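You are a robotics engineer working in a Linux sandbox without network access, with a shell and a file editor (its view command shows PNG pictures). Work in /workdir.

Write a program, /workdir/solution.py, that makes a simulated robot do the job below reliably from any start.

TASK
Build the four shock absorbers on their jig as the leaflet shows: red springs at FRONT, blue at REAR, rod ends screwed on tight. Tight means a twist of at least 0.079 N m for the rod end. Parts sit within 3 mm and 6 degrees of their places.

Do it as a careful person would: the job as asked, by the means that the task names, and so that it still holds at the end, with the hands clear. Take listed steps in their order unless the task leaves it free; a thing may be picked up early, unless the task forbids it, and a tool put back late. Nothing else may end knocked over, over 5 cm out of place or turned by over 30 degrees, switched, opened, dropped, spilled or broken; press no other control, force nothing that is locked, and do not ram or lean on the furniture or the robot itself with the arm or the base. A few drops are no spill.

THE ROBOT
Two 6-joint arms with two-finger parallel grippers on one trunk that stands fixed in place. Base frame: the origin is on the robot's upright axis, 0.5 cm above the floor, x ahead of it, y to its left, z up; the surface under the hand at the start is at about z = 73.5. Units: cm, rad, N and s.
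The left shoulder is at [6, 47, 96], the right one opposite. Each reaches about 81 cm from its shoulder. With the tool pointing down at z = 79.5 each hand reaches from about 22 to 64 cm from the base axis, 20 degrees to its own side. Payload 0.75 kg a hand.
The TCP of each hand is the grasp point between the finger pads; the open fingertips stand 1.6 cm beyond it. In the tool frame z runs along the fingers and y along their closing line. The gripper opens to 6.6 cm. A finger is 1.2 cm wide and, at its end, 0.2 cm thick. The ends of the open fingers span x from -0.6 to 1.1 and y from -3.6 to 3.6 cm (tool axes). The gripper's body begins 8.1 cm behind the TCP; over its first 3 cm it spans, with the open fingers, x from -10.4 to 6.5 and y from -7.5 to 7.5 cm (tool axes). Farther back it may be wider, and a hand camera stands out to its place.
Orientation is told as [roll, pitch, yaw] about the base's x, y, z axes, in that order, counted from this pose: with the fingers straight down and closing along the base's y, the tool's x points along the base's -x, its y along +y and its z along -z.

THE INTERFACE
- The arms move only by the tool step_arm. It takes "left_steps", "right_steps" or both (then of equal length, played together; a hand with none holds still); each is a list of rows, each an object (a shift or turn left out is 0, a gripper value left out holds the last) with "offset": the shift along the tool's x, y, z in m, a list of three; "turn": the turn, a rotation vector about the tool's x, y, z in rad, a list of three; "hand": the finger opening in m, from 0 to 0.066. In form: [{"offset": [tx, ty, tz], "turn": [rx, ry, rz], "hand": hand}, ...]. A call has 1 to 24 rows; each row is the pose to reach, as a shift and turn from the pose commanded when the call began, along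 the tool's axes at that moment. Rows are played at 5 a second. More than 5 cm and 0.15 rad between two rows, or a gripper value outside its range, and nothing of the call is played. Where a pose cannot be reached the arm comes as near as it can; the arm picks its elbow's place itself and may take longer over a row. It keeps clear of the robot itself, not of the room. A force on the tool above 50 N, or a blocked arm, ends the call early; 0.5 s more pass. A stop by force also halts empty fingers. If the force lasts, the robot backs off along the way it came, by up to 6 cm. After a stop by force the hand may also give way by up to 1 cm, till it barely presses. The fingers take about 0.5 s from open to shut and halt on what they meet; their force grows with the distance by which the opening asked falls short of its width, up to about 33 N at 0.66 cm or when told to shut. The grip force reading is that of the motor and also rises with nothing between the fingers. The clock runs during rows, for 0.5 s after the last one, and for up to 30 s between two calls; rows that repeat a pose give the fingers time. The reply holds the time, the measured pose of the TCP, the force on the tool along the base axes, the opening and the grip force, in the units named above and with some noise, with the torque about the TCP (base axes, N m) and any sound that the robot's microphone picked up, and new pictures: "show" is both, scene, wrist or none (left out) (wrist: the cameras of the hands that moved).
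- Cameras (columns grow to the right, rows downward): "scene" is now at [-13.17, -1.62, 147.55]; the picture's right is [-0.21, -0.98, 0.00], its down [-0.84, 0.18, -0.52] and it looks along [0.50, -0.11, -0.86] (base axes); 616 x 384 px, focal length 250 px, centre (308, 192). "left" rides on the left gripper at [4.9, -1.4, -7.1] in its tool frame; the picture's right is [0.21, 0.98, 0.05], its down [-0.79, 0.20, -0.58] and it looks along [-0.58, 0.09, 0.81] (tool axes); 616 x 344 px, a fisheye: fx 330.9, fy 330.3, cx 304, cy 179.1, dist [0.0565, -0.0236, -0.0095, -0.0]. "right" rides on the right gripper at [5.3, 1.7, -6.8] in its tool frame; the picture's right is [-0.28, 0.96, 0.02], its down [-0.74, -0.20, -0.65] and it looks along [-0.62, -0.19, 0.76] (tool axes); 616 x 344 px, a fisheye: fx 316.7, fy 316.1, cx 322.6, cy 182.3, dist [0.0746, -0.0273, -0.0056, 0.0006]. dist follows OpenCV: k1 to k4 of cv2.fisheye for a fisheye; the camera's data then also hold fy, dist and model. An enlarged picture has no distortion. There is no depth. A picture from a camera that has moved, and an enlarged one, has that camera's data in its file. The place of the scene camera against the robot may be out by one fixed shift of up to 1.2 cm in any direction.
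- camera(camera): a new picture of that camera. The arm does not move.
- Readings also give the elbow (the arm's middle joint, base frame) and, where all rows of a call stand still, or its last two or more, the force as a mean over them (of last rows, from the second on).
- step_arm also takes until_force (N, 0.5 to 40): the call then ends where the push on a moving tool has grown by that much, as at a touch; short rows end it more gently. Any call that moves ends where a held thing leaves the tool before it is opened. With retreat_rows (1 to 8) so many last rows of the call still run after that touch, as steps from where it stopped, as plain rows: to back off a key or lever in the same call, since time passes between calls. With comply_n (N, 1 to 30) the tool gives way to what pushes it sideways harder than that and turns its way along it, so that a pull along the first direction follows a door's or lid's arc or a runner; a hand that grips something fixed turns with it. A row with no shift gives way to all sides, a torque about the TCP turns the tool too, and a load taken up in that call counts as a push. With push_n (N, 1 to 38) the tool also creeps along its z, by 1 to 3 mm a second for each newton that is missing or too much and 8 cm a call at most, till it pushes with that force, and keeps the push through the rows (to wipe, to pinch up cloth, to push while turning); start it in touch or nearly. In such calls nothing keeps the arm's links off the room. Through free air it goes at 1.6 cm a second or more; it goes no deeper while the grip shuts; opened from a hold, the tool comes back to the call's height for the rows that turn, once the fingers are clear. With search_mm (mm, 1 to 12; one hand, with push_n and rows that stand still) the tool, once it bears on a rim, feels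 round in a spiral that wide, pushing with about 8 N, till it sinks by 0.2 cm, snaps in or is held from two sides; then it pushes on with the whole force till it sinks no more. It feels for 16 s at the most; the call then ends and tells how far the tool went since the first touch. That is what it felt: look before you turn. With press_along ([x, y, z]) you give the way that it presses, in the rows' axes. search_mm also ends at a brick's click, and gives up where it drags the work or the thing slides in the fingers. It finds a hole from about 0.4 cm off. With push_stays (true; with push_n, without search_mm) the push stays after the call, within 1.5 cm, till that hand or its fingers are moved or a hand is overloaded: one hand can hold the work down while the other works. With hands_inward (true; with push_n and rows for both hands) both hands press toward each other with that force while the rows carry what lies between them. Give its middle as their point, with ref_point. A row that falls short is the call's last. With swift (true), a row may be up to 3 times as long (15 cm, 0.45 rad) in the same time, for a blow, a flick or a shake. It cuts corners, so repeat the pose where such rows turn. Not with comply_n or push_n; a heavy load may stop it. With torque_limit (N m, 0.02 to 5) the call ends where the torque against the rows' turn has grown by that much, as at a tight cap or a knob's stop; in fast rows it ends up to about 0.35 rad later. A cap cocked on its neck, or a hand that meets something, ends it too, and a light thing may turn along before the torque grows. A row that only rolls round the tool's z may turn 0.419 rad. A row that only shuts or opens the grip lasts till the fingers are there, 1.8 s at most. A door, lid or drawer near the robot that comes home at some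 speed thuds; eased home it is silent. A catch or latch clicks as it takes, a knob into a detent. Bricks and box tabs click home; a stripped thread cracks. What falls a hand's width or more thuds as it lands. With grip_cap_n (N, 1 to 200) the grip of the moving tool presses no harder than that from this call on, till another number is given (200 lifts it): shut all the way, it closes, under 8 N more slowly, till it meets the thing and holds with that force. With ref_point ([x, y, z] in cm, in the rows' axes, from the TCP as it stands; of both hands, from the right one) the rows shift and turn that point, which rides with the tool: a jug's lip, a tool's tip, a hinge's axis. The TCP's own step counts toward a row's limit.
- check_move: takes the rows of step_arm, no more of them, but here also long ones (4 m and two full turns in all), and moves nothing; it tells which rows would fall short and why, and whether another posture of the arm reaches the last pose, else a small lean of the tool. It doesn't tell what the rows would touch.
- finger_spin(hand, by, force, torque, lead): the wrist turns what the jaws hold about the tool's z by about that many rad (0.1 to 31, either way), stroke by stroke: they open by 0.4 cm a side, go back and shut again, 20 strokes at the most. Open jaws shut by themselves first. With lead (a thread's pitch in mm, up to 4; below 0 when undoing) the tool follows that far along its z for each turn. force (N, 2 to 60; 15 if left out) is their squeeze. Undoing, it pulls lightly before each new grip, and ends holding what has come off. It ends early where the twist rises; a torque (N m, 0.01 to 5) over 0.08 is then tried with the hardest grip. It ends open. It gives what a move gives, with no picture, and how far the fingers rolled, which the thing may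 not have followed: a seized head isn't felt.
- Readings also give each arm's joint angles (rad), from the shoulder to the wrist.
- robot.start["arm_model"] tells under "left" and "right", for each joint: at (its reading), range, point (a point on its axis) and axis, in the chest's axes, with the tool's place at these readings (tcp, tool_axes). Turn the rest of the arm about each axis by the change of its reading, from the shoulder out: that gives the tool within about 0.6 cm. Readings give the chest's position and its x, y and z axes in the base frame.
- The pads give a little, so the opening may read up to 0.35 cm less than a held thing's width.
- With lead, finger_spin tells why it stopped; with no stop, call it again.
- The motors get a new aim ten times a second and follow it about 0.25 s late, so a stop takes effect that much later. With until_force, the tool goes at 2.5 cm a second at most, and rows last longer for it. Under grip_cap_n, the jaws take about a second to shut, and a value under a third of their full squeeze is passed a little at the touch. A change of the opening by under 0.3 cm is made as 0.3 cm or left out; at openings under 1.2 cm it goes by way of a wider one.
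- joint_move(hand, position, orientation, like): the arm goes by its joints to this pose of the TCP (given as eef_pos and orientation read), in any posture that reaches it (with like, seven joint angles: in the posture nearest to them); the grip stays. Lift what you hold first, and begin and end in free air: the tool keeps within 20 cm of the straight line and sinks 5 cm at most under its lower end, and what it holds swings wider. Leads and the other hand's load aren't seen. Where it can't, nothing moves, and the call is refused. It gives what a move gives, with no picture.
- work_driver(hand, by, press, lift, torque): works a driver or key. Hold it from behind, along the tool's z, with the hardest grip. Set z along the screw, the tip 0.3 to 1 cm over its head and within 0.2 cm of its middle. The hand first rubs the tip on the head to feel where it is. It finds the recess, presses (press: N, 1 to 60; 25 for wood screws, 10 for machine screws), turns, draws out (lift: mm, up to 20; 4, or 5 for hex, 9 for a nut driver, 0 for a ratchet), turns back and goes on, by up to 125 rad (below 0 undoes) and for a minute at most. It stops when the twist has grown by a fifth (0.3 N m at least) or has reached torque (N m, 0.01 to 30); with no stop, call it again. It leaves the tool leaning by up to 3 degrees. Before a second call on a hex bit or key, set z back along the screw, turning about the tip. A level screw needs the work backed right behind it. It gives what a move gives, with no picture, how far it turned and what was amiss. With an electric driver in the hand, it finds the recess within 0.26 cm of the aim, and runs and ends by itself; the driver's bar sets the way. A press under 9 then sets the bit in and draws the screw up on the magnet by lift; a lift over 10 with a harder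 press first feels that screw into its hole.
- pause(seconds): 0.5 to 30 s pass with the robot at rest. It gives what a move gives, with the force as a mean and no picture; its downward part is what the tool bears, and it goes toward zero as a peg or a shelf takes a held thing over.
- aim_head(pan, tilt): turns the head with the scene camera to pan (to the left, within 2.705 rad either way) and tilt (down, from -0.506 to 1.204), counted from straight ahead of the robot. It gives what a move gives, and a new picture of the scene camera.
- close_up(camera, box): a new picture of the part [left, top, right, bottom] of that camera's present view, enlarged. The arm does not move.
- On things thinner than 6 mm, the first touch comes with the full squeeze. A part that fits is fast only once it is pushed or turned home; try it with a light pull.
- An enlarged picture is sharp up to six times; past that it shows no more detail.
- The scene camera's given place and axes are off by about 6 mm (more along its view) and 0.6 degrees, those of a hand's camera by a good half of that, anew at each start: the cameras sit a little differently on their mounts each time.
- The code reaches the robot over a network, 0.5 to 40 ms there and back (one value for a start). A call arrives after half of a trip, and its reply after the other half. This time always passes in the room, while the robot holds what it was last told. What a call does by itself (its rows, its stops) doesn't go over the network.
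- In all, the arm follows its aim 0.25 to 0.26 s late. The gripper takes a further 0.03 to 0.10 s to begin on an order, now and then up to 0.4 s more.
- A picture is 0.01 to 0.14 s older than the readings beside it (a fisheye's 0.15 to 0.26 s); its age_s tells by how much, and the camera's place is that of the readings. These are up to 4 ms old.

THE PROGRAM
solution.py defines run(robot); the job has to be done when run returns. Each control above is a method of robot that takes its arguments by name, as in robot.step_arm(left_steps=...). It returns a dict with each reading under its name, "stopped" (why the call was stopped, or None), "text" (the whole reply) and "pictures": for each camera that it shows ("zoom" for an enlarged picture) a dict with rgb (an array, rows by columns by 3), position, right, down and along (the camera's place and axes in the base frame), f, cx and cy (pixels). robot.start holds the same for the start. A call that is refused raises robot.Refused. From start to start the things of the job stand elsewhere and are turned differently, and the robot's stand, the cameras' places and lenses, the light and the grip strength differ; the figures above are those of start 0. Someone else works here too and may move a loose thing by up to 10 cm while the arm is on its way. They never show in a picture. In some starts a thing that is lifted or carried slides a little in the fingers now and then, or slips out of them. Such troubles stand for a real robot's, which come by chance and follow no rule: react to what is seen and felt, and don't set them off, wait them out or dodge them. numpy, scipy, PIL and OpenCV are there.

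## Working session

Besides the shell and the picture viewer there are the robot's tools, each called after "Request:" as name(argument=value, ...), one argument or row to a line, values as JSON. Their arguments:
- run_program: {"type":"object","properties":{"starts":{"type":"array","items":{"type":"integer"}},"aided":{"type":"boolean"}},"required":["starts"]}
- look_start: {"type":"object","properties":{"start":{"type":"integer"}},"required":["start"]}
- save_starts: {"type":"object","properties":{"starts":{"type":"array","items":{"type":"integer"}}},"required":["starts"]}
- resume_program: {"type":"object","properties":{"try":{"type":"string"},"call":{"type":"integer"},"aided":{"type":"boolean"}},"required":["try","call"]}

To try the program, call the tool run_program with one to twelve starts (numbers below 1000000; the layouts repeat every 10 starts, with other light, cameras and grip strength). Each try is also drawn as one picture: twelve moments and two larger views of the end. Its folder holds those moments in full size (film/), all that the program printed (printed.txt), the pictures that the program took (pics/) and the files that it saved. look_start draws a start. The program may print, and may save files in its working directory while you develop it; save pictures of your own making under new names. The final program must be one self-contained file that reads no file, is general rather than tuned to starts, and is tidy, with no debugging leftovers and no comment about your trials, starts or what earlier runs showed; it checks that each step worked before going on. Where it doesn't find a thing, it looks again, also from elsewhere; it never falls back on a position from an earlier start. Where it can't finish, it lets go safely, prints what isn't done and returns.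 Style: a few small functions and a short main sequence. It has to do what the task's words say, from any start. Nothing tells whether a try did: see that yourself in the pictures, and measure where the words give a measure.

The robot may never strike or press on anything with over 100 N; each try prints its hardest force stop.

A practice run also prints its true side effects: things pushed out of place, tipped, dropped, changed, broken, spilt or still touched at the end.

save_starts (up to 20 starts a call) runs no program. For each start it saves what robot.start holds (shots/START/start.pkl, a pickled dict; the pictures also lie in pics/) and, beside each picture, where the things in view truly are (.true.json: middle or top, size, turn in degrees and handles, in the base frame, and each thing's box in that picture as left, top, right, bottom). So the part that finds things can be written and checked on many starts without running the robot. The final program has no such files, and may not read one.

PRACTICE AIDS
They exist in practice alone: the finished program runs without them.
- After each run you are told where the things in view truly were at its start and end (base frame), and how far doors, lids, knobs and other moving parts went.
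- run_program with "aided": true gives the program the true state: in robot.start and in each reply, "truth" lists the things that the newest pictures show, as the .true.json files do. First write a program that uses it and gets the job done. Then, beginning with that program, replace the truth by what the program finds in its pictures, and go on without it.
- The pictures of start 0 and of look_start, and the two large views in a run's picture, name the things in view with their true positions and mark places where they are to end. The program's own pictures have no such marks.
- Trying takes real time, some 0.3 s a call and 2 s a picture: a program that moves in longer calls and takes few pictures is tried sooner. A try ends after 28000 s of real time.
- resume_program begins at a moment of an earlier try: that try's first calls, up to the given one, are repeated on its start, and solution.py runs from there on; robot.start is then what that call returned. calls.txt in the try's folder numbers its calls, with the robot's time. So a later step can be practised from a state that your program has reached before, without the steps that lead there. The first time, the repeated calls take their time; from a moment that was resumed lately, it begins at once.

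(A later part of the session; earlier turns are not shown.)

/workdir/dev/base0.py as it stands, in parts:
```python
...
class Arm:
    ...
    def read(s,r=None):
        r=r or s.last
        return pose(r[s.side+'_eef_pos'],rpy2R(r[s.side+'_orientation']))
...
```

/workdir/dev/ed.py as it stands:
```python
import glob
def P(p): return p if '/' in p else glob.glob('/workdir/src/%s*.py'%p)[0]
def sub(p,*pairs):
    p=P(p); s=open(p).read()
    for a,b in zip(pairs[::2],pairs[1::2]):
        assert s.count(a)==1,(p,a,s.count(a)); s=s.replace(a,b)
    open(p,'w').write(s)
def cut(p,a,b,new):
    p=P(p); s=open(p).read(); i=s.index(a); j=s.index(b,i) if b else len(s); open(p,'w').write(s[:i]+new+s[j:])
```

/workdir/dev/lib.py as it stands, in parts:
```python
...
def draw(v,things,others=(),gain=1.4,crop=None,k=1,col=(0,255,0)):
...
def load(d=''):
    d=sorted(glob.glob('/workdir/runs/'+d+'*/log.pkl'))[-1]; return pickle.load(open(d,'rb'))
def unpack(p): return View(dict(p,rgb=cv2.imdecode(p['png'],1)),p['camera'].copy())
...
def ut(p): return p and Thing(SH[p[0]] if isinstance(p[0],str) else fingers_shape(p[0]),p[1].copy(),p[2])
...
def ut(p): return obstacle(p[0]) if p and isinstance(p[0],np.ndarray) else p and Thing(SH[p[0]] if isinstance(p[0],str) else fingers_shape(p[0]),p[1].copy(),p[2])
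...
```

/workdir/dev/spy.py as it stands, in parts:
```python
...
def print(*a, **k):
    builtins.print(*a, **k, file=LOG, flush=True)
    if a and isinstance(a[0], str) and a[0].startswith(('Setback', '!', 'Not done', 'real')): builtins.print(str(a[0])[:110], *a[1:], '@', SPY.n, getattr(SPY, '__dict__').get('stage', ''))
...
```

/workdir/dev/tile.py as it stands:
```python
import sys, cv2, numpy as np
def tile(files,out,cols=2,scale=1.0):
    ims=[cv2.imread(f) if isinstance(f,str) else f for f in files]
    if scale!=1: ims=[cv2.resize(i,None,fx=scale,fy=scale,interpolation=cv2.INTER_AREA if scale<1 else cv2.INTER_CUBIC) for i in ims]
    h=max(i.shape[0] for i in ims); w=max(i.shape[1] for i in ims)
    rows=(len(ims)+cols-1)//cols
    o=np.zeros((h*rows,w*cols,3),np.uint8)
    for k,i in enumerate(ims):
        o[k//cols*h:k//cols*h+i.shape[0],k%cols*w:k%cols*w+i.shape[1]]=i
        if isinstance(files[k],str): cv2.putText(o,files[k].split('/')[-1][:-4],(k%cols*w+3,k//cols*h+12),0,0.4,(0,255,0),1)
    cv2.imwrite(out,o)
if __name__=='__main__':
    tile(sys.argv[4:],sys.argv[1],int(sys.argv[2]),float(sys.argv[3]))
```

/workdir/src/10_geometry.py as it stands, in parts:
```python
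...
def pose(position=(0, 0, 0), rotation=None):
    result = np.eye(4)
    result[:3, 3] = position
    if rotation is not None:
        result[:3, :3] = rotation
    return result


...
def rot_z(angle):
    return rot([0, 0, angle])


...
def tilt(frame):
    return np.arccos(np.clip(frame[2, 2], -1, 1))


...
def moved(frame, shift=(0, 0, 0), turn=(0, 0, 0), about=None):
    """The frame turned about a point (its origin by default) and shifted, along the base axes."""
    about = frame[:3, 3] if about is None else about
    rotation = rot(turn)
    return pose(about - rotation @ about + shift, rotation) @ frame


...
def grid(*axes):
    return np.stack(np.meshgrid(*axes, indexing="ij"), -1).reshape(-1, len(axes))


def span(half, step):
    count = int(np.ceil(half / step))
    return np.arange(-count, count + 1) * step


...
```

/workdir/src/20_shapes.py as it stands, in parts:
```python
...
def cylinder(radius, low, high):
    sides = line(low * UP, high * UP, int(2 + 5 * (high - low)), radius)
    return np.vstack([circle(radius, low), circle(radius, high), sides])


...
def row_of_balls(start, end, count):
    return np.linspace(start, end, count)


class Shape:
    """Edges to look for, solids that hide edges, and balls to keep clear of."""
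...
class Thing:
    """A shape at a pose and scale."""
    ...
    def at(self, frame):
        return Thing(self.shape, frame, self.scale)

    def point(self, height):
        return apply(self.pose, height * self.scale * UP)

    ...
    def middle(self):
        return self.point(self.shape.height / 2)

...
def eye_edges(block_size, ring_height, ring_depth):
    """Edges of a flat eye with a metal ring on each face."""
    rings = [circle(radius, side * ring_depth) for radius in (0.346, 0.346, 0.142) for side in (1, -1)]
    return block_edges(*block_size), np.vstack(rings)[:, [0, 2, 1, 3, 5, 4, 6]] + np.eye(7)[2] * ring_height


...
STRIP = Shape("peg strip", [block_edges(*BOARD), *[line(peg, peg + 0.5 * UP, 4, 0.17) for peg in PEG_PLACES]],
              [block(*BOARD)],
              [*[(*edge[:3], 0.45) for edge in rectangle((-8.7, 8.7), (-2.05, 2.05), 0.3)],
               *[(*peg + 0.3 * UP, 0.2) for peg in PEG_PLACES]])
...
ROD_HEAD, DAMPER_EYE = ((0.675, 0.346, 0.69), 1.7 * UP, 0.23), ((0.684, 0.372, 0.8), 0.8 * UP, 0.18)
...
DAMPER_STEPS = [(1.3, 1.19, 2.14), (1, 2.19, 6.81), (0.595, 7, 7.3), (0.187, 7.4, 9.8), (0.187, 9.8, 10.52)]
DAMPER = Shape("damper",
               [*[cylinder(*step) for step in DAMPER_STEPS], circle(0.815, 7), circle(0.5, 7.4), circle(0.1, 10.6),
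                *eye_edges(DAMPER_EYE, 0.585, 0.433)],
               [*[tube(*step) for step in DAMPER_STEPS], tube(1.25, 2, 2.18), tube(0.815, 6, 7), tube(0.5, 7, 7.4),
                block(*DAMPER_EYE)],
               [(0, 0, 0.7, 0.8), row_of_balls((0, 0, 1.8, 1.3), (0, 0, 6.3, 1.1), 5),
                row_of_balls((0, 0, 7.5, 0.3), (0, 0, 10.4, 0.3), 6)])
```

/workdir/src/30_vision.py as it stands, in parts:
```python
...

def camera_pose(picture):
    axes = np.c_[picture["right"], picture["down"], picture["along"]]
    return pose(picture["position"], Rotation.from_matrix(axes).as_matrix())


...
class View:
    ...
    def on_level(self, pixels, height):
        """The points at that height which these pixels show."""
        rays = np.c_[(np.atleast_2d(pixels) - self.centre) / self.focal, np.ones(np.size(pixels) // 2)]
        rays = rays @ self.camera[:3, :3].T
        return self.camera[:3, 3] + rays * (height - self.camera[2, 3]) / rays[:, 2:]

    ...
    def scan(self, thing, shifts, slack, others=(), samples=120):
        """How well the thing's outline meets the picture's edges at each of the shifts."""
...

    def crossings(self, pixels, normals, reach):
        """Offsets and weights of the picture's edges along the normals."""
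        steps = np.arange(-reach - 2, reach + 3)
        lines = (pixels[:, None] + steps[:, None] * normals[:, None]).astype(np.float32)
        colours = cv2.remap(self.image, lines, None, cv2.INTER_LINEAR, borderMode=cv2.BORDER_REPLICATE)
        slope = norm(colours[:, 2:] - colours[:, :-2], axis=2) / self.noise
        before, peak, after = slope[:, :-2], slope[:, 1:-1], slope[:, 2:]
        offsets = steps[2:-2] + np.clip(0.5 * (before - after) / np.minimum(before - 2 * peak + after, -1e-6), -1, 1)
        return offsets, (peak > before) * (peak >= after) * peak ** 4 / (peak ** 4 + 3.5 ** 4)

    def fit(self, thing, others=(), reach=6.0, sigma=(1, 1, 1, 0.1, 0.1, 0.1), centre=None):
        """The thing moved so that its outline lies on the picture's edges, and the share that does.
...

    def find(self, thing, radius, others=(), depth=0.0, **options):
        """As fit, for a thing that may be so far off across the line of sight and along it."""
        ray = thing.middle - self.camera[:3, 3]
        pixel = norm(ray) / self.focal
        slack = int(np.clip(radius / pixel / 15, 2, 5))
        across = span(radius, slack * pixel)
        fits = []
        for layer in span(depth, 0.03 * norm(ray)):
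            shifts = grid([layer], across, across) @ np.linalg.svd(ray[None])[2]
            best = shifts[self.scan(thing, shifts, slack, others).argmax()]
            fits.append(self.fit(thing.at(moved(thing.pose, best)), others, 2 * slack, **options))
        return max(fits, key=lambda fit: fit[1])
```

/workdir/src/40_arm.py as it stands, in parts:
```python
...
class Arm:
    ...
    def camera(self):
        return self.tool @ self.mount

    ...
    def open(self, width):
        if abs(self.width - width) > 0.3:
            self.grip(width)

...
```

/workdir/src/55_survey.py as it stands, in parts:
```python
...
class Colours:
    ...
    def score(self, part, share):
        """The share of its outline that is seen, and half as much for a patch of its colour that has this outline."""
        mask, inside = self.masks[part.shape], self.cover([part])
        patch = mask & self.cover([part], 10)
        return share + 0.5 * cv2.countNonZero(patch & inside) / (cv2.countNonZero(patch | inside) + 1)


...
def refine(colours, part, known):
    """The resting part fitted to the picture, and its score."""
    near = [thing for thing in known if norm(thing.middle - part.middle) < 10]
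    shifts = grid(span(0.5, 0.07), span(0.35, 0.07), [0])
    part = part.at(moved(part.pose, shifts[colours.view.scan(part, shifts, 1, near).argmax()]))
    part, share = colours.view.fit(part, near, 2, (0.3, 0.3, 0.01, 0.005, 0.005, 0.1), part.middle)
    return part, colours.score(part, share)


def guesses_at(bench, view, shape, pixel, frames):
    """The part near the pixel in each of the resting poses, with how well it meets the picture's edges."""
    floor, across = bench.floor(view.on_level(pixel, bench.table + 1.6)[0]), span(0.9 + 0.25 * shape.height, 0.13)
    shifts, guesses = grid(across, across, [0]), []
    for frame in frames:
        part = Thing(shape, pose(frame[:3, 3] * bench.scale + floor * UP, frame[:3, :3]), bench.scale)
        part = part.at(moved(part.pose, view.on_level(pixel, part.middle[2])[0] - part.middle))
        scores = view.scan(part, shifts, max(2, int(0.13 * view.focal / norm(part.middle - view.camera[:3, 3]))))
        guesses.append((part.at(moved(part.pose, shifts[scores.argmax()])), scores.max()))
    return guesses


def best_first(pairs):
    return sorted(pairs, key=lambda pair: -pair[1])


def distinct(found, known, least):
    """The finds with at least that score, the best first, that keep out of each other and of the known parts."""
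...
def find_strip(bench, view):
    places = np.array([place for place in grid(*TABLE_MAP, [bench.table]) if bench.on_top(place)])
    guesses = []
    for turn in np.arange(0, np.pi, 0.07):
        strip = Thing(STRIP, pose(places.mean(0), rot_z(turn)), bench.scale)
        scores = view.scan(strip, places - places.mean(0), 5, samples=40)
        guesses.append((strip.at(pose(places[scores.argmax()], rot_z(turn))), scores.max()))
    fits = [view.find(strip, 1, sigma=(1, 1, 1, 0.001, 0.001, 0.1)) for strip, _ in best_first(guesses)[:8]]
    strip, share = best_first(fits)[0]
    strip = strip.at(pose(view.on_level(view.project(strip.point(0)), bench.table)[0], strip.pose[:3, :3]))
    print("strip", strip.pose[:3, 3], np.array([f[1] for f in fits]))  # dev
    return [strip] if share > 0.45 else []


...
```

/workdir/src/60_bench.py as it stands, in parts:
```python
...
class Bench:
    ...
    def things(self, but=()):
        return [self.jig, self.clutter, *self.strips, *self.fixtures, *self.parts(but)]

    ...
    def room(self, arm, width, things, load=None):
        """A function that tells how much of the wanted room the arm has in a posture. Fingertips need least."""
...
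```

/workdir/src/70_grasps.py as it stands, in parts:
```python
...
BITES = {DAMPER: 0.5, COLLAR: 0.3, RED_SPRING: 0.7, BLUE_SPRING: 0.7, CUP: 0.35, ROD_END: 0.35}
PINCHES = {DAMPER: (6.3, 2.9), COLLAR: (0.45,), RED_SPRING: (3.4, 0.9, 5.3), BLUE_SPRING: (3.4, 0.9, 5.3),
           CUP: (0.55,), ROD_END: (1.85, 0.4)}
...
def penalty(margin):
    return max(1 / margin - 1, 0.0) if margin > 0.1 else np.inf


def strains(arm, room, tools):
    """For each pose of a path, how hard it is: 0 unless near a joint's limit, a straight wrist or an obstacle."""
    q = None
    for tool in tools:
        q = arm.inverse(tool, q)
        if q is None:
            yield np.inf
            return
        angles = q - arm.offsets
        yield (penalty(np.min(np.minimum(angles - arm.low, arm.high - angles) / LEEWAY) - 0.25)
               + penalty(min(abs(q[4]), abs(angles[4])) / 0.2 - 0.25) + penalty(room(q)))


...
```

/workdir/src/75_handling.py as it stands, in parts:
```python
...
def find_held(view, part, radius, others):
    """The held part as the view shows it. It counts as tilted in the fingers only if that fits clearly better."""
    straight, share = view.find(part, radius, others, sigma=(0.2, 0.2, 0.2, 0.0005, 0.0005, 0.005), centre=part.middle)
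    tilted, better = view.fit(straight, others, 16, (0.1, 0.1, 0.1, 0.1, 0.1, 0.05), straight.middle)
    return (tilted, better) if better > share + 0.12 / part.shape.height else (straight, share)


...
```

```bash
cd /workdir/dev && cp -r ../src /workdir/bak_028 && cat > /tmp/e1.py <<'EOF'
from ed import *
sub('20','''                row_of_balls((0, 0, 7.5, 0.3), (0, 0, 10.4, 0.3), 6)])
''','''                row_of_balls((0, 0, 7.5, 0.3), (0, 0, 10.4, 0.3), 6)])
EYE = Shape("eye", [cylinder(*DAMPER_STEPS[0]), *eye_edges(DAMPER_EYE, 0.585, 0.433)], DAMPER.solids, DAMPER.balls)
''','''    def point(self, height):''','''    def shifted(self, shift):
        return self.at(pose(shift) @ self.pose)

    def point(self, height):''')
cut('30','    def find(self',None,'''    def sweep(self, thing, radius, layer=0.0):
        """Shifts across the line of sight to the thing, and how many pixels they lie apart."""
        ray = thing.middle - self.camera[:3, 3]
        pixel = norm(ray) / self.focal
        slack = int(np.clip(radius / pixel / 15, 2, 5))
        across = span(radius, slack * pixel)
        return grid([layer], across, across) @ np.linalg.svd(ray[None])[2], slack

    def offset(self, things, radius, others=()):
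        """The shift at which the things, moved together, best meet the picture's edges."""
        shifts, slack = self.sweep(things[0], radius)
        return shifts[sum(self.scan(thing, shifts, slack, [*things, *others]) for thing in things).argmax()]

    def find(self, thing, radius, others=(), depth=0.0, **options):
        """As fit, for a thing that may be so far off across the line of sight and along it."""
        fits = []
        for layer in span(depth, 0.03 * norm(thing.middle - self.camera[:3, 3])):
            shifts, slack = self.sweep(thing, radius, layer)
            best = shifts[self.scan(thing, shifts, slack, others).argmax()]
            fits.append(self.fit(thing.shifted(best), others, 2 * slack, **options))
        return best_first(fits)[0]

    def seek(self, thing, radius, others=(), **options):
        """As find, but where the thing does not show clearly it searches farther."""
        near = self.find(thing, radius, others, **options)
        far = near if near[1] > CLEARLY else self.find(thing, 3 * radius, others, radius, **options)
        return far if far[1] > min(near[1] + 0.15, CLEARLY) else near


''')
sub('30','''

def camera_pose''','''# Shares of an outline that meet edges in a picture.
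FAINTLY, FAIRLY, CLEARLY = 0.3, 0.4, 0.55


def best_first(pairs):
    return sorted(pairs, key=lambda pair: -pair[1])


def camera_pose''')
sub('55','''def best_first(pairs):
    return sorted(pairs, key=lambda pair: -pair[1])


''','',
'part = part.at(moved(part.pose, shifts[colours.view.scan(part, shifts, 1, near).argmax()]))','part = part.shifted(shifts[colours.view.scan(part, shifts, 1, near).argmax()])',
'part = part.at(moved(part.pose, view.on_level(pixel, part.middle[2])[0] - part.middle))','part = part.shifted(view.on_level(pixel, part.middle[2])[0] - part.middle)',
'guesses.append((part.at(moved(part.pose, shifts[scores.argmax()])), scores.max()))','guesses.append((part.shifted(shifts[scores.argmax()]), scores.max()))')
sub('70','''               + penalty(min(abs(q[4]), abs(angles[4])) / 0.2 - 0.25) + penalty(room(q)))''',
'''               + penalty(min(abs(q[4]), abs(angles[4])) / 0.2 - 0.25) + 1.5 * max(0.75 - q[2], 0) + penalty(room(q)))''',
"a straight wrist or an obstacle","a straight joint or an obstacle",
'DAMPER: (6.3, 2.9)','DAMPER: (5.6, 2.9)')
EOF
python3 /tmp/e1.py; ./lg 028_start5 "down\|seat\|peck\|wiggle" 80; cat lib.py; cat res.py sim.py
```

```text
 peck [0. 0.06 -0.22]
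 wiggle [-0.05 0.14 -0.8]
 r [0.02 0.18 -0.76] 0.53 [0. 1.] l [-0.03 -0.02 -0.74] 0.58 [0. 1.] => [0.03 0. -0.75] 120
 down 0 [0.12 0.07 0.52]
seat damper 1 [0.03 0.02 -0.01] 0.66 124
-- damper 2 try 0 call 124 t 127
fetch damper 0.75
take right damper [232. 46.] 6.3 [38.05 18.95 79.25] off [0.04 0.14 -0.22] miss [-0.02 -0.05 0.01] 1.84 135
 plan right 2 0.52 1.03
-- ready damper 2 call 143 t 156
 r [0.11 0.13 1.55] 0.35 [0. 0.] l [0.21 -0.36 1.45] 0.68 [0. 0.] => [-0.11 -0.11 1.57] 150
 r [0.27 -0.39 0.18] 0.41 [-0. 0.] l [0.26 -0.27 0.15] 0.64 [-0. 1.] => [0.33 -0.32 0.13] 153
 r [-0.04 -0.09 0.36] 0.39 [-0. 0.] l [0.04 -0.02 0.3] 0.58 [-0. 1.] => [0.04 -0.01 0.3] 157
 peck [0.04 -0.05 -0.96]
 r [-0.05 -0.09 -0.93] 0.47 [-0. 0.] l [0.05 -0.08 -1.] 0.55 [-0. 0.] => [-0. -0.04 -0.98] 160
 down 0 [0.09 0.01 0.19]
seat damper 2 [0.06 -0.01 -0.] 0.69 164
-- damper 0 try 0 call 164 t 175
fetch damper 0.45
take left damper [30. 26.] 6.3 [44.07 20.79 79.31] off [0.05 -0.04 -0.15] miss [-0.02 0.07 -0.03] 1.84 173
 plan left 0 0.12 1.03
-- ready damper 0 call 183 t 201
 l [-0.2 0.18 1.26] 0.23 [0. -0.] r [-0.36 0.1 1.24] 0.61 [0. -0.] => [-0.29 0.12 1.22] 190
 l [0.05 0.03 0.25] 0.2 [0. 0.] r [-0.08 -0.04 0.28] 0.6 [-0. -0.] => [-0.02 -0.03 0.26] 194
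 peck [0.01 -0.15 -0.24]
 wiggle [-0. -0.09 -0.73]
 l [0.03 0.05 -0.72] 0.21 [0. -0.] r [-0.06 -0.03 -0.7] 0.5 [0. -0.] => [0.01 -0.02 -0.72] 198
 down 0 [-0.01 -0.04 0.24]
seat damper 0 [-0.01 -0. 0.01] 0.75 202
-- damper 3 try 0 call 202 t 223
fetch damper 0.71
take right damper [225. 46.] 6.3 [46.13 14.98 79.27] off [0.08 0.16 -0.2] miss [-0.01 -0. -0.01] 1.86 212
 load moved [-0.2 -0.06 0.08] 3.0 0.76 214
 plan right 3 0.12 1.03
-- ready damper 3 call 221 t 251
 r [-0.34 -0.18 0.97] 0.0 [0. 0.] l [-0.16 -0.29 1.34] 0.53 [1. 1.] => [-0.2 -0.21 1.36] 229
 r [-0.12 0.65 0.54] 0.71 [-0. -0.] l [0.21 -0.15 0.27] 0.47 [-0. 0.] => [-0.21 0.64 0.55] 233
 r [0.59 -0.62 -0.04] 0.72 [-0. -0.] l [0.45 -0.75 0.06] 0.46 [0. 0.] => [0.41 -0.66 0.09] 236
 r [-0.04 0.04 0.2] 0.71 [0. 0.] l [-0.08 -0.04 0.21] 0.46 [0. 0.] => [-0.12 0.03 0.23] 239
 peck [0.23 0.1 -0.23]
 wiggle [0.24 0.21 -0.36]
 r [-0.2 0.62 -0.14] 0.65 [2. 3.] l [0.04 -0.16 -0.46] 0.46 [2. 3.] => [-0.36 0.61 -0.18] 243
 r [-0.19 0.53 0.47] 0.0 [0. 0.] l [0.12 -0.09 0.3] 0.48 [-0. 0.] => [0.06 0.03 0.34] 248
 peck [0.18 0.12 -0.17]
 wiggle [0.12 0.06 -0.55]
 r [-0.13 -0.22 -1.1] 0.29 [1. 0.] l [0.05 -0.17 -0.62] 0.48 [-0. 1.] => [-0.02 -0.03 -0.57] 252
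 down 0 [0.01 -0.03 0.22]
seat damper 3 [0.05 -0.01 -0.] 0.66 256
-- collar 1 try 0 call 256 t 291
fetch collar 0.23
take right collar [225. 26.] 0.45 [62.44 -11.88 73.82] off [0.23 0.21 -0.21] miss [0.02 -0.05 -0.02] 2.7 287
 plan right 1 0.31 1.15
-- ready collar 1 call 289 t 318
 r [0.07 -0.49 1.21] 0.66 [0. 0.] l [0.21 -0.21 0.61] 0.37 [0. 0.] => [0.16 -0.5 0.71] 299
 r [-0.18 0.05 0.96] 0.69 [-0. -0.] l [-0.02 0.21 0.93] 0.65 [-0. -0.] => [-0.06 0.03 0.87] 305
 peck [0.05 -0.09 -0.97]
 r [-0.08 -0.02 -0.92] 0.72 [0. 0.] l [0.04 0.11 -0.95] 0.6 [0. 0.] => [0. -0.03 -0.99] 308
 down 0.6 [0.01 0.06 0.14]
seat collar 1 [0.03 0.07 -0.] 0.55 312
-- collar 2 try 0 call 312 t 341
fetch collar 0.18
take right collar [135. 26.] 0.45 [62.43 -30.56 73.96] off [0.45 0.21 -0.07] miss [-0.04 -0.01 -0.02] 2.73 321
 plan right 2 0.26 1.15
-- ready collar 2 call 323 t 353
 r [-0.05 -0.19 1.59] 0.64 [-0. -0.] l [0.14 0.11 1.52] 0.65 [-0. -0.] => [0.04 -0.23 1.51] 331
 r [-0.05 0.05 0.71] 0.71 [-0. -0.] l [0.2 0.47 0.7] 0.72 [-0. -0.] => [0.06 0. 0.63] 337
 peck [0.03 0.04 -0.82]
 r [-0.08 0.04 -0.76] 0.71 [-0. 0.] l [0.15 0.5 -0.74] 0.61 [-0. 0.] => [0. 0.01 -0.82] 340
 down 0.6 [0.07 0.13 0.36]
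seat collar 2 [0.03 0.05 0.02] 0.55 344
-- collar 0 try 0 call 344 t 374
fetch collar 0.55
take right collar [255. 43.] 0.45 [60.05 -21.21 73.9] off [0.26 0.06 -0.13] miss [0.04 -0.05 -0.01] 2.73 354
 plan right 0 0.34 1.15
-- ready collar 0 call 356 t 389
 r [-0.11 -0.18 1.44] 0.61 [-0. -0.] l [-0.04 -0.04 1.5] 0.75 [-0. -0.] => [-0.01 -0.17 1.49] 368
 r [-0.16 -0. 0.3] 0.67 [0. 0.] l [-0.1 0.27 0.25] 0.61 [0. 0.] => [-0.04 0.01 0.21] 372
 peck [0.07 -0.02 -0.8]
 r [-0.3 -0.05 -0.69] 0.58 [-0. 0.] l [-0.16 0.71 -0.67] 0.58 [-0. 0.] => [0.01 -0.01 -0.78] 375
 down 0.6 [-0.02 -0.09 -0.07]
import glob,sys,pickle,time
for f in sorted(glob.glob('/workdir/src/[0-8]*.py')): exec(compile(open(f).read(),f,'exec'))
from tile import tile
np.set_printoptions(precision=3,suppress=True,linewidth=200)
def camT(p): return pose(p['position'],Rotation.from_matrix(np.c_[p['right'],p['down'],p['along']]).as_matrix())
def draw(v,things,others=(),gain=1.4,crop=None,k=1,col=(0,255,0)):
    im=np.clip(v.rgb[:,:,::-1]*gain,0,255).astype(np.uint8).copy()
    U=np.vstack([v.project(v.outline(t,[o for o in others if o is not t])[0]) for t in things]) if things else np.zeros((0,2))
    if crop and len(U):
        c=np.clip((U.min(0)+U.max(0))/2,crop/2,v.size-crop/2); o=(c-crop/2).astype(int); im=im[o[1]:o[1]+crop,o[0]:o[0]+crop]; U=U-o
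    if k!=1: im=cv2.resize(im,None,fx=k,fy=k,interpolation=cv2.INTER_CUBIC if k>1 else cv2.INTER_AREA); U=(U+.5)*k-.5
    im=im.copy()
    for u in U:
        if 0<=u[0]<im.shape[1]-1 and 0<=u[1]<im.shape[0]-1: im[int(u[1]+.5),int(u[0]+.5)]=col
    return im
def outline_all(v,thing):
    edges = thing.shape.edges
    points = apply(thing.pose, edges[:, :3] * thing.scale)
    tangents, radius = edges[:, 3:6] @ thing.pose[:3, :3].T, edges[:, 6:] * thing.scale
    toward = v.camera[:3, 3] - points
    toward -= tangents * np.sum(toward * tangents, 1, keepdims=True)
    ratio = np.clip(radius / norm(toward, axis=1, keepdims=True), -1, 1)
    points += radius * (np.cross(tangents, unit(toward)) * np.sqrt(1 - ratio ** 2) + unit(toward) * ratio)
    return points,tangents
def shapefit(build,g,free,obs,widths=(6,4,2.5,1.5,1,1),extra=None,sig=None,gsig=0.3):
    """obs: list of dict(v,T,s,arg,others)"""
    g=np.array(g,float); free=list(free); nf=len(free); g0=g.copy()
    for w in widths:
        A=[];b=[]
        for i,o in enumerate(obs):
            v=o['v']; t=Thing(build(g,o.get('arg')),o['T'],o['s']); P,Tn=outline_all(v,t)
            keep=v.shows(v.project(P))&~v.hidden(P,[t,*o.get('others',())]); P=P[keep]; N=v.normals(P,Tn[keep]); U=v.project(P)
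            off,st=v.crossings(U,N,int(3*w)+1); m=st*np.exp(-.5*(off/w)**2); j=m.argmax(1); k=np.arange(len(j)); d=off[k,j]; wt=np.sqrt(m[k,j]/(1+(d/(0.4*w))**2))/(0.4*w)
            sl=np.array([np.sum((v.project(P+1e-3*a)-U)*N,1) for a in np.eye(3)]).T/1e-3
            J=np.zeros((len(P),nf+6*len(obs))); J[:,nf+6*i:nf+6*i+6]=np.c_[sl,np.cross(P-o['T'][:3,3],sl)]
            for c,f in enumerate(free):
                g2=g.copy(); g2[f]+=1e-4; P2=outline_all(v,Thing(build(g2,o.get('arg')),o['T'],o['s']))[0][keep]; J[:,c]=np.sum((P2-P)*sl,1)/1e-4
            A.append(J*wt[:,None]); b.append(d*wt); o['q']=m[k,j].mean(); o['res']=np.median(abs(d[m[k,j]>.3]))
            Z=np.zeros((6,J.shape[1])); Z[:,nf+6*i:nf+6*i+6]=np.diag(1/np.array(sig or [1,1,1,.1,.1,.1])); A.append(Z); b.append(np.zeros(6))
        Z=np.zeros((nf,J.shape[1])); Z[:,:nf]=np.eye(nf)/gsig; A.append(Z); b.append((g0-g)[free]/gsig)
        x=np.linalg.lstsq(np.vstack(A),np.concatenate(b),rcond=None)[0]; g[free]+=x[:nf]
        for i,o in enumerate(obs): o['T']=moved(o['T'],x[nf+6*i:nf+6*i+3],x[nf+6*i+3:nf+6*i+6])
    return g
def load(d=''):
    d=sorted(glob.glob('/workdir/runs/'+d+'*/log.pkl'))[-1]; return pickle.load(open(d,'rb'))
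def unpack(p): return View(dict(p,rgb=cv2.imdecode(p['png'],1)),p['camera'].copy())
def gm(v,g=.7): return np.clip(255*(v.rgb[:,:,::-1]/255.)**g,0,255).astype(np.uint8)

SH={s.name:s for s in list(globals().values()) if isinstance(s,Shape)}
def ut(p): return p and Thing(SH[p[0]] if isinstance(p[0],str) else fingers_shape(p[0]),p[1].copy(),p[2])
def show(recs,out='a.png',cols=5,size=400,gain=1.4,key='found',dots=True):
    ims=[]
    for r in recs:
        v=unpack(r['view']); th=[ut(r[key])] if key in r and dots else []
        im=draw(v,th,[ut(o) for o in r.get('others',())],gain=gain,k=size/v.size.max())
        if r.get('cam',r.get('side'))!='scene': im=im[::-1,::-1].copy()
        cv2.putText(im,'%d %s %.2f'%(r['call'],r.get('cam',r.get('side',''))[:1],r.get('share',0)),(3,14),0,.5,(255,0,255),1); ims.append(im)
    tile(ims,out,cols)
def pan(s):
    p=pickle.load(open('/workdir/dev/pans.pkl','rb'))[s]; return View(dict(p,rgb=cv2.imread(f'/workdir/dev/pan{s}.png')[:,:,::-1].copy()),p['camera'].copy()),p['truth']
import json
def pic(f):
    p=json.load(open(f[:-4]+'.json')); p['rgb']=cv2.imread(f)[:,:,::-1].copy(); return p
class Replay:
    def __init__(s,d): s.f=[f for f in sorted(glob.glob('/workdir/runs/'+d+'/pics/*.png')) if '/000_' not in f]
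    def aim_head(s,**k): return {'pictures':{'scene':pic(s.f.pop(0))}}
    def close_up(s,**k): return {'pictures':{'zoom':pic(s.f.pop(0))}}
class Tape:
    """Plays a logged try back to the program."""
    class Refused(Exception): pass
    def __init__(s,prefix):
        d=sorted(glob.glob('/workdir/runs/'+prefix+'*/log.pkl'))[-1][:-8]; s.R,C=load(prefix); s.C={c[0]:c for c in C}; s.n=0
        s.f=[f for f in sorted(glob.glob(d+'/pics/*.png')) if '/000_' not in f]; s.start=pickle.load(open('/workdir/shots/%s/start.pkl'%d.split('start')[-1],'rb'))
    def __getattr__(s,name):
        def call(**k):
            s.n+=1
            if name=='close_up': return {'pictures':{'zoom':pic(s.f.pop(0))}}
            assert s.C[s.n][1]==name,(s.n,name); r=dict(s.C[s.n][3])
            if name=='aim_head': r['pictures']={'scene':pic(s.f.pop(0))}
            return r
        return call
def pan2(s):
    v,_=pan(s); p=pickle.load(open('/workdir/dev/pans2.pkl','rb'))[s]; v.camera[:]=p['cam']; return v,Thing(JIG,*p['jig']),p['table'],[ut(t) for t in p['things']]
def world(s):
    w=pickle.load(open('/workdir/dev/worlds.pkl','rb'))[s]; b=Bench.__new__(Bench); b.table=w['table']; b.jig=Thing(JIG,*w['jig']); b.scale=b.jig.scale; b.top=w['top']
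    b.loose=[ut(t) for t in w['loose']]; b.strips=[ut(t) for t in w['strips']]; b.fixtures=[leaflets(b)]; b.clutter=obstacle(w['clutter']); b.stacks=[[],[],[],[]]; return b
def arms_of(R,name=None):
    S=pickle.loads([r for r in R if r['tag']=='mark' and name in (None,r['name'])][0]['state']); A={}
    for d in S['arms']:
        a=Arm.__new__(Arm); vars(a).update(d); a.load=ut(a.load); A[a.side]=a
    return A,S
def ut(p): return obstacle(p[0]) if p and isinstance(p[0],np.ndarray) else p and Thing(SH[p[0]] if isinstance(p[0],str) else fingers_shape(p[0]),p[1].copy(),p[2])
def bench_at(R,name):
    A,s=arms_of(R,name); b=Bench.__new__(Bench); b.arms=list(A.values())
    b.jig=ut(s['jig']); b.scale=b.jig.scale; b.table=s['table']; b.loose=[ut(p) for p in s['loose']]; b.fixtures=[ut(p) for p in s['fixtures']]; b.stacks=[[ut(p) for p in x] for x in s['stacks']]
    b.examined=[]; b.top=s['top']; b.clutter=ut(s['clutter']); b.strips=[ut(p) for p in s['strips']]; return b
class SPY: n=0; clock=0
def rec(*a,**k): pass
# usage: res.py runprefix markname -> dev/state.py
import sys,pickle,glob,zlib,base64
d=sorted(glob.glob('/workdir/runs/'+sys.argv[1]+'*/log.pkl'))[-1]; R,C=pickle.load(open(d,'rb'))
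m=[r for r in R if r['tag']=='mark' and r['name']==sys.argv[2]][-1]; s=pickle.loads(m['state'])
for l in [s['lens']]+[a['lens'] for a in s['arms']]: l['rgb']=None
open('/workdir/dev/state.py','w').write('STATE=%r\n'%base64.b64encode(zlib.compress(pickle.dumps(s))))
print('try',d.split('/')[-2],'call',s['n'])
# offline kinematic run of the planner: sim.py layout...
exec(open("/workdir/dev/lib.py").read())
import traceback
class S: n=0; clock=0
SPY=S()
def rec(*a,**k): pass
class Fake:
    class Refused(Exception): pass
    def __init__(s,k): s.start=pickle.load(open('/workdir/shots/%d/start.pkl'%k,'rb'))
def mj(s,q,h=0): SPY.clock+=1+1.5*np.abs(q-s.posture).max(); s.reading=q-s.offsets
def fo(s,tools,free=True,**o):
    for t in tools:
        q=s.inverse(t,s.posture)
        if q is None: raise Setback('cannot reach')
        s.reading=q-s.offsets
    SPY.clock+=.2*len(tools)+.9
def gr(s,w,**o): s.width=w or 1.5; SPY.clock+=1.2
Arm.move_joints=mj; Arm.follow=fo; Arm.grip=gr; Arm.rest=lambda s:None
def sight(arm,thing,*a,**k): return thing
Arm.twist=0
def inspect_load(a): pass
def mark(*a): pass
def examine(b,p): return p
def seat_miss(*a): return np.zeros(3)
def find_mouth(b,arm,socket,h): return seat_of(b,DAMPER,socket,h).pose[:3,3]
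rng=np.random.default_rng(0)
def read_eye(bench,arm):
    bench.go(arm, offers(bench, arm)[0][1]); other=bench.other(arm)
    bench.watch(other, arm.held.point(1), (heading(other.shoulder - arm.held.middle), 0.0, 21), [arm.posture])
    arm.load=arm.load.at(spun(arm.load.pose,rng.uniform(0,7)))
def bench_of(s):
    b=world(s); b.examined=[]; b.fixtures.append(ROBOT_DECK); r=Fake(20+s); b.arms=[Arm(r,k) for k in ('left','right')]
    for a in b.arms: a.offsets=rng.normal(size=6)*[.005,.004,.004,.05,.05,.05]; a.reading=parked(a)-a.offsets
    return b
def print(*a,**k):
    t=' '.join(map(str,a)); w=t.split()
    if w[0]=='take': t='%s%s/%d'%(w[1][0].upper(),a[4],a[3][1])
    elif w[0] in('fetch','hand'): t=w[0][0]+w[-1]
    elif w[0]=='forward': t='fw %s%s%s'%(a[1][:4],a[2][:2].round(),a[3].round(1))
    elif w[0]=='tight': t='T%d'%round(a[1])
    elif w[0]=='plan': t='p'+w[3]
    elif w[0]=='put': t='put%s'%a[2][:2].round()
    elif w[0] in('peck','down') or t[0]=='(': return
    sys.stdout.write(t+' '); sys.stdout.flush()
if __name__=='__main__':
  for s in map(int,sys.argv[1:]):
    b=bench_of(s); t0=time.time(); SPY.clock=0; print('\n=====',s)
    for shapes in ([DAMPER]*4,[COLLAR]*4,[RED_SPRING]*2+[BLUE_SPRING]*2,[CUP]*4,[ROD_END]*4):
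        print('\n'+shapes[0].name)
        for k in ((1,0,2,3) if shapes[0] is RED_SPRING else (1,2,0,3)):
            try:
                if shapes[k] is DAMPER: bring_forward(b)
                arm,plan=get_ready(b,shapes[k],k); fit(b,arm,k,*plan)
                if shapes[k] is ROD_END: tighten(b,k)
            except Setback as e:
                print('FAIL',str(e)[:40],traceback.extract_tb(e.__traceback__)[2:][:1][0].name if len(traceback.extract_tb(e.__traceback__))>2 else '')
                for a in b.arms: a.load=None; a.reading=parked(a)-a.offsets
                b.stacks[k].append(seat_of(b,shapes[k],k))
            print('|')
        for a in b.arms: b.park(a)
    print('t',round(SPY.clock),'cpu',round(time.time()-t0))Traceback (most recent call last):
  File "/tmp/e1.py", line 1, in <module>
    from ed import *
ModuleNotFoundError: No module named 'ed'
```

```bash
cd /workdir/dev && python3 - < /tmp/e1.py; for s in 5 9; do grep -h "down\|^seat" ../runs/028_start$s/log.txt | tr -s ' ' | paste - - | cut -c1-100 | tail -13; done
```

```text
 down 0.6 [0.01 0.06 0.14]	seat collar 1 [ 0.03 0.07 -0. ] 0.55 312
 down 0.6 [0.07 0.13 0.36]	seat collar 2 [0.03 0.05 0.02] 0.55 344
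 down 0.6 [-0.02 -0.09 -0.07]	seat collar 0 [-0.05 0.26 0.08] 0.87 379
 down 0.6 [-0.12 0.01 -0.15]	seat collar 3 [-0.2 0.24 0.07] 0.88 411
 down 0 [ 0.02 -0.05 0.19]	seat red spring 1 [-0.01 0.01 0.01] 0.67 495
 down 0 [ 0.01 -0.09 0.19]	seat red spring 0 [-0.04 -0.09 0.01] 0.67 601
 down 0 [-0.01 -0.11 0.19]	seat blue spring 2 [-0.02 0.07 0.01] 0.63 636
 down 0 [0.15 0.04 0.22]	seat blue spring 3 [ 0.08 -0.01 0.01] 0.67 678
 down 0 [0.03 0.04 0.24]	seat cup 1 [ 0.04 -0.07 -0. ] 0.82 725
 down 0 [0.04 0.07 0.24]	seat cup 2 [-0. 0.04 0.04] 0.86 752
 down 0 [0.22 0. 0.51]	seat cup 0 [ 0.01 -0.02 0.01] 0.85 785
 down 0 [ 0.2 -0.01 0.26]	seat cup 3 [-0.47 -0.16 0.45] 0.8 815
seat rod end 1 [-0.42 -0.23 -0.36] 0.26 914	
 down 0.6 [0.04 0.03 0.02]	seat collar 2 [-0.05 0.06 0.02] 0.54 386
 down 0.6 [-0.1 -0.02 -0.08]	seat collar 0 [-0.17 -0.14 0.08] 0.9 428
 down 0.6 [-0. 0.07 0.15]	seat collar 3 [-0.17 0.19 0.07] 0.87 462
 down 0 [0.04 0.03 0.31]	seat red spring 1 [ 0.03 0.1 -0. ] 0.65 518
 down 0 [ 0. -0.07 0.22]	seat red spring 0 [-0.04 -0.06 0.01] 0.68 550
 down 0 [-0.06 0.06 0.25]	seat blue spring 2 [ 0.08 -0.05 0.01] 0.58 598
put down left [30. 0. 73.44] [ 0.05 -0.07 -0.22] 618	 down 0 [ 0. -0.1 0.2]
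seat blue spring 3 [ 0.02 -0.09 0.01] 0.62 659	 down 0 [ 0.09 -0.03 0.19]
seat cup 1 [0.04 0.01 0.02] 0.93 716	 down 0 [0.13 0.07 0.21]
seat cup 2 [-0.02 -0.02 0.02] 0.87 751	 down 0 [ 0.02 -0.03 0.21]
seat cup 0 [-0.03 0.01 0.03] 0.91 788	 down 0 [0.14 0.04 0.22]
seat cup 3 [-0.04 0.01 0.03] 0.87 817	seat rod end 1 [-0.8 0.18 -0.07] 0.63 884
seat rod end 2 [-0.08 0.03 0.26] 0.64 1038	
```

```bash
cd /workdir/dev && ./lg 028_start9 "ready cup 1" 34 | cut -c1-150; python3 - <<'EOF'
exec(open('lib.py').read())
import collections
D=collections.defaultdict(list)
for s in '0359':
    R,C=load('028_start'+s)
    for r in R:
        if r['tag']=='find' and r['radius']==.8 and len(r['others'])==1: D[r['thing'][0]].append(round(float(r['share']),2))
for k,v in D.items(): print(k,sorted(v))
EOF
```

```text
-- ready cup 1 call 694 t 741
 l [-0.1 0.19 1.11] 0.39 [0. -0.] r [-0.1 0.2 1.06] 0.41 [0. -0.] => [-0.1 0.19 1.07] 704
 l [-0. 0.03 0.33] 0.39 [0. -0.] r [-0.06 -0.03 0.22] 0.41 [0. -0.] => [0. 0.03 0.22] 709
 peck [-0.05 0.11 -1.05]
 l [-0.01 0.05 -1.02] 0.39 [0. 0.] r [-0.04 0.05 -0.99] 0.54 [0. 0.] => [-0.03 0.06 -0.99] 712
 down 0 [0.09 -0.03 0.19]
seat cup 1 [0.04 0.01 0.02] 0.93 716
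-- cup 2 try 0 call 716 t 762
fetch cup 0.08
take right cup [285. 26.] 0.55 [56.36 -15.41 74.02] off [0.23 0.04 0.01] miss [0.05 -0.03 -0.03] 2.67 728
 plan right 2 0.0 1.03
-- ready cup 2 call 730 t 780
 r [-0.13 -0.03 1.45] 0.43 [0. 0.] l [-0.17 0.04 1.54] 0.52 [0. 0.] => [-0.12 -0.03 1.52] 741
 r [-0.19 -0.12 0.16] 0.38 [-0. 0.] l [-0.08 -0.02 0.19] 0.42 [-0. 0.] => [-0.07 -0.04 0.18] 744
 peck [-0. -0.02 -0.99]
 r [-0.01 0. -0.95] 0.4 [0. -0.] l [0.03 -0.03 -0.96] 0.57 [0. 0.] => [-0. 0.01 -0.95] 747
 down 0 [0.13 0.07 0.21]
seat cup 2 [-0.02 -0.02 0.02] 0.87 751
-- cup 0 try 0 call 751 t 800
fetch cup 0.42
take right cup [180. 43.] 0.55 [61.13 -22.42 74.01] off [0.17 -0.08 -0.] miss [-0.02 0.01 0.03] 2.67 762
 plan right 0 0.15 1.03
-- ready cup 0 call 764 t 814
 r [-0.18 -0.04 0.92] 0.51 [0. 1.] l [-0.23 -0.15 0.88] 0.51 [0. 1.] => [-0.27 -0.1 0.9] 776
 r [0.02 -0.01 0.11] 0.48 [-0. 0.] l [0.03 -0.08 0.13] 0.52 [-0. 0.] => [-0.01 -0.03 0.14] 781
 peck [-0.03 -0.14 -0.89]
 r [0.04 -0.04 -0.91] 0.46 [0. -0.] l [-0.01 -0.06 -0.9] 0.58 [0. -0.] => [-0. -0.07 -0.9] 784
 down 0 [0.02 -0.03 0.21]
seat cup 0 [-0.03 0.01 0.03] 0.91 788
-- cup 3 try 0 call 788 t 839
fetch cup 0.06
take right cup [150. 26.] 0.55 [55.67 -42.88 74.01] off [0.13 -0.07 -0.] miss [-0.05 -0.09 -0.06] 2.61 797
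 plan right 3 0.0 1.03
-- ready cup 3 call 799 t 851
damper [0.25, 0.29, 0.43, 0.45, 0.55, 0.55, 0.62, 0.63, 0.63, 0.63, 0.64, 0.64, 0.64, 0.64, 0.65, 0.66, 0.66, 0.67, 0.67, 0.67, 0.68, 0.68, 0.68, 0.69, 0.69, 0.69, 0.69, 0.69, 0.69, 0.7, 0.7, 0.7, 0.71, 0.72, 0.72, 0.72, 0.72, 0.73, 0.73, 0.73, 0.73, 0.74, 0.74, 0.74, 0.74, 0.75, 0.76, 0.76, 0.76, 0.76, 0.77, 0.77, 0.77, 0.78, 0.78, 0.79]
collar [0.75, 0.76, 0.77, 0.77, 0.78, 0.79, 0.79, 0.8, 0.81, 0.81, 0.81, 0.81, 0.82, 0.83, 0.83, 0.84]
red spring [0.36, 0.43, 0.6, 0.61, 0.66, 0.67, 0.68, 0.69]
blue spring [0.22, 0.26, 0.28, 0.32, 0.46, 0.47, 0.51, 0.6, 0.62, 0.66, 0.66]
cup [0.71, 0.71, 0.72, 0.74, 0.76, 0.77, 0.79, 0.79, 0.8, 0.8, 0.8, 0.81, 0.81, 0.83, 0.83, 0.84]
rod end [0.44, 0.44, 0.44, 0.46, 0.52, 0.55]
```

```bash
cd /workdir/dev && python3 - <<'EOF'
from ed import *
sub('30','''    def crossings(''','''    def best_shift(self, thing, shifts, *options):
        """The thing at the best of the shifts, and its score."""
        scores = self.scan(thing, shifts, *options)
        return thing.shifted(shifts[scores.argmax()]), scores.max()

    def crossings(''','''        fits = []
        for layer in span(depth, 0.03 * norm(thing.middle - self.camera[:3, 3])):
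            shifts, slack = self.sweep(thing, radius, layer)
            best = shifts[self.scan(thing, shifts, slack, others).argmax()]
            fits.append(self.fit(thing.shifted(best), others, 2 * slack, **options))
''','''        fits = []
        for layer in span(depth, 0.03 * norm(thing.middle - self.camera[:3, 3])):
            shifts, slack = self.sweep(thing, radius, layer)
            fits.append(self.fit(self.best_shift(thing, shifts, slack, others)[0], others, 2 * slack, **options))
''')
sub('55','''    shifts = grid(span(0.5, 0.07), span(0.35, 0.07), [0])
    part = part.shifted(shifts[colours.view.scan(part, shifts, 1, near).argmax()])
''','''    part, _ = colours.view.best_shift(part, grid(span(0.5, 0.07), span(0.35, 0.07), [0]), 1, near)
''','''        scores = view.scan(part, shifts, max(2, int(0.13 * view.focal / norm(part.middle - view.camera[:3, 3]))))
        guesses.append((part.shifted(shifts[scores.argmax()]), scores.max()))
''','''        slack = max(2, int(0.13 * view.focal / norm(part.middle - view.camera[:3, 3])))
        guesses.append(view.best_shift(part, shifts, slack))
''','''    guesses = []
    for turn in np.arange(0, np.pi, 0.07):
        strip = Thing(STRIP, pose(places.mean(0), rot_z(turn)), bench.scale)
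        scores = view.scan(strip, places - places.mean(0), 5, samples=40)
        guesses.append((strip.at(pose(places[scores.argmax()], rot_z(turn))), scores.max()))
''','''    strips = [Thing(STRIP, pose(places.mean(0), rot_z(turn)), bench.scale) for turn in np.arange(0, np.pi, 0.07)]
    guesses = [view.best_shift(strip, places - places.mean(0), 5, (), 40) for strip in strips]
''')
EOF
timeout 500 python3 - <<'EOF'
exec(open('lib.py').read())
ims=[]
for s in '0359':
    R,C=load('028_start'+s)
    for r in R:
        if r['tag']=='find' and r['radius']==.8 and len(r['others'])==1 and 'centre' in r['o'] and r['o']['sigma'][0]<.5:
            v=unpack(r['view']); p=ut(r['thing']); hand=[ut(r['others'][0])]; T=hand[0].pose; t0=time.time()
            held,share=find_held(v,p,.8,hand); t1=time.time()
            shifts = grid(span(3, 0.12), [0], span(3, 0.12)) @ T[:3, :3].T
            swung=[p.at(moved(p.pose,turn=a*T[:3,1],about=p.middle)) for a in span(1.5,.15)]
            G=best_first(v.best_shift(q,shifts,4,hand) for q in swung)[:3]
            slid,better=best_first(find_held(v,q,.3,hand) for q,_ in G)[0]
            if share<.55 or better>share+.03:
                print(s,r['call'],p.shape.name,round(r['share'],2),round(share,2),np.degrees(tilt(inv(p.pose)@held.pose)).round(),'|',round(better,2),(slid.middle-p.middle).round(2),np.degrees(tilt(inv(p.pose)@slid.pose)).round(),round(t1-t0,2),round(time.time()-t1,2))
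                ims.append(draw(v,[slid if better>share else held],hand,k=300/v.size.max())[::-1,::-1])
tile(ims[:15],'a.png',5)
EOF
```

```text
5 214 damper 0.25 0.52 5.0 | 0.41 [0.5  0.41 0.08] 8.0 0.09 0.49
5 289 collar 0.75 0.75 0.0 | 0.81 [-0.   -0.09  0.01] 0.0 0.07 0.32
5 296 collar 0.77 0.76 0.0 | 0.82 [-0.01  0.    0.  ] 0.0 0.07 0.31
5 579 red spring 0.36 0.43 1.0 | 0.46 [-0.23 -0.3   0.21] 1.0 0.06 0.31
5 587 red spring 0.43 0.42 0.0 | 0.42 [-0.11  0.06 -0.35] 0.0 0.06 0.31
5 653 blue spring 0.22 0.29 6.0 | 0.34 [ 1.99  2.12 -1.03] 23.0 0.07 0.32
5 660 blue spring 0.28 0.45 4.0 | 0.33 [ 1.12  1.36 -1.16] 14.0 0.06 0.34
5 734 cup 0.71 0.7 0.0 | 0.77 [ 0.16  0.17 -0.02] 1.0 0.07 0.33
5 739 cup 0.71 0.71 0.0 | 0.77 [-0.01 -0.01 -0.  ] 0.0 0.07 0.32
5 857 rod end 0.44 0.5 3.0 | 0.58 [0.22 0.26 0.27] 6.0 0.06 0.25
5 865 rod end 0.44 0.42 0.0 | 0.52 [ 0.01  0.03 -0.04] 0.0 0.07 0.25
9 240 damper 0.43 0.66 2.0 | 0.7 [0.08 0.02 0.08] 1.0 0.09 0.46
9 334 collar 0.76 0.75 0.0 | 0.79 [ 0. -0. -0.] 0.0 0.06 0.28
9 360 collar 0.81 0.8 0.0 | 0.83 [-0.08 -0.04  0.02] 0.0 0.07 0.29
9 369 collar 0.81 0.8 0.0 | 0.83 [-0.01  0.    0.01] 0.0 0.07 0.29
9 612 blue spring 0.32 0.38 2.0 | 0.44 [-0.14  0.3   0.96] 3.0 0.06 0.29
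9 616 blue spring 0.26 0.37 2.0 | 0.4 [-0.21  0.17  0.81] 0.0 0.06 0.31
9 636 blue spring 0.46 0.48 0.0 | 0.66 [ 0.22 -0.13  0.32] 1.0 0.06 0.29
9 643 blue spring 0.47 0.45 0.0 | 0.51 [-0.07 -0.04  0.02] 1.0 0.06 0.34
9 861 rod end 0.44 0.48 0.0 | 0.55 [-0.03 -0.04 -0.05] 3.0 0.06 0.25
9 867 rod end 0.52 0.5 0.0 | 0.5 [-0.   -0.08  0.05] 1.0 0.06 0.26
9 978 rod end 0.55 0.52 0.0 | 0.56 [ 0.01 -0.01  0.03] 2.0 0.06 0.24
9 987 rod end 0.46 0.52 2.0 | 0.55 [-0.21 -0.19  0.28] 0.0 0.06 0.24
```

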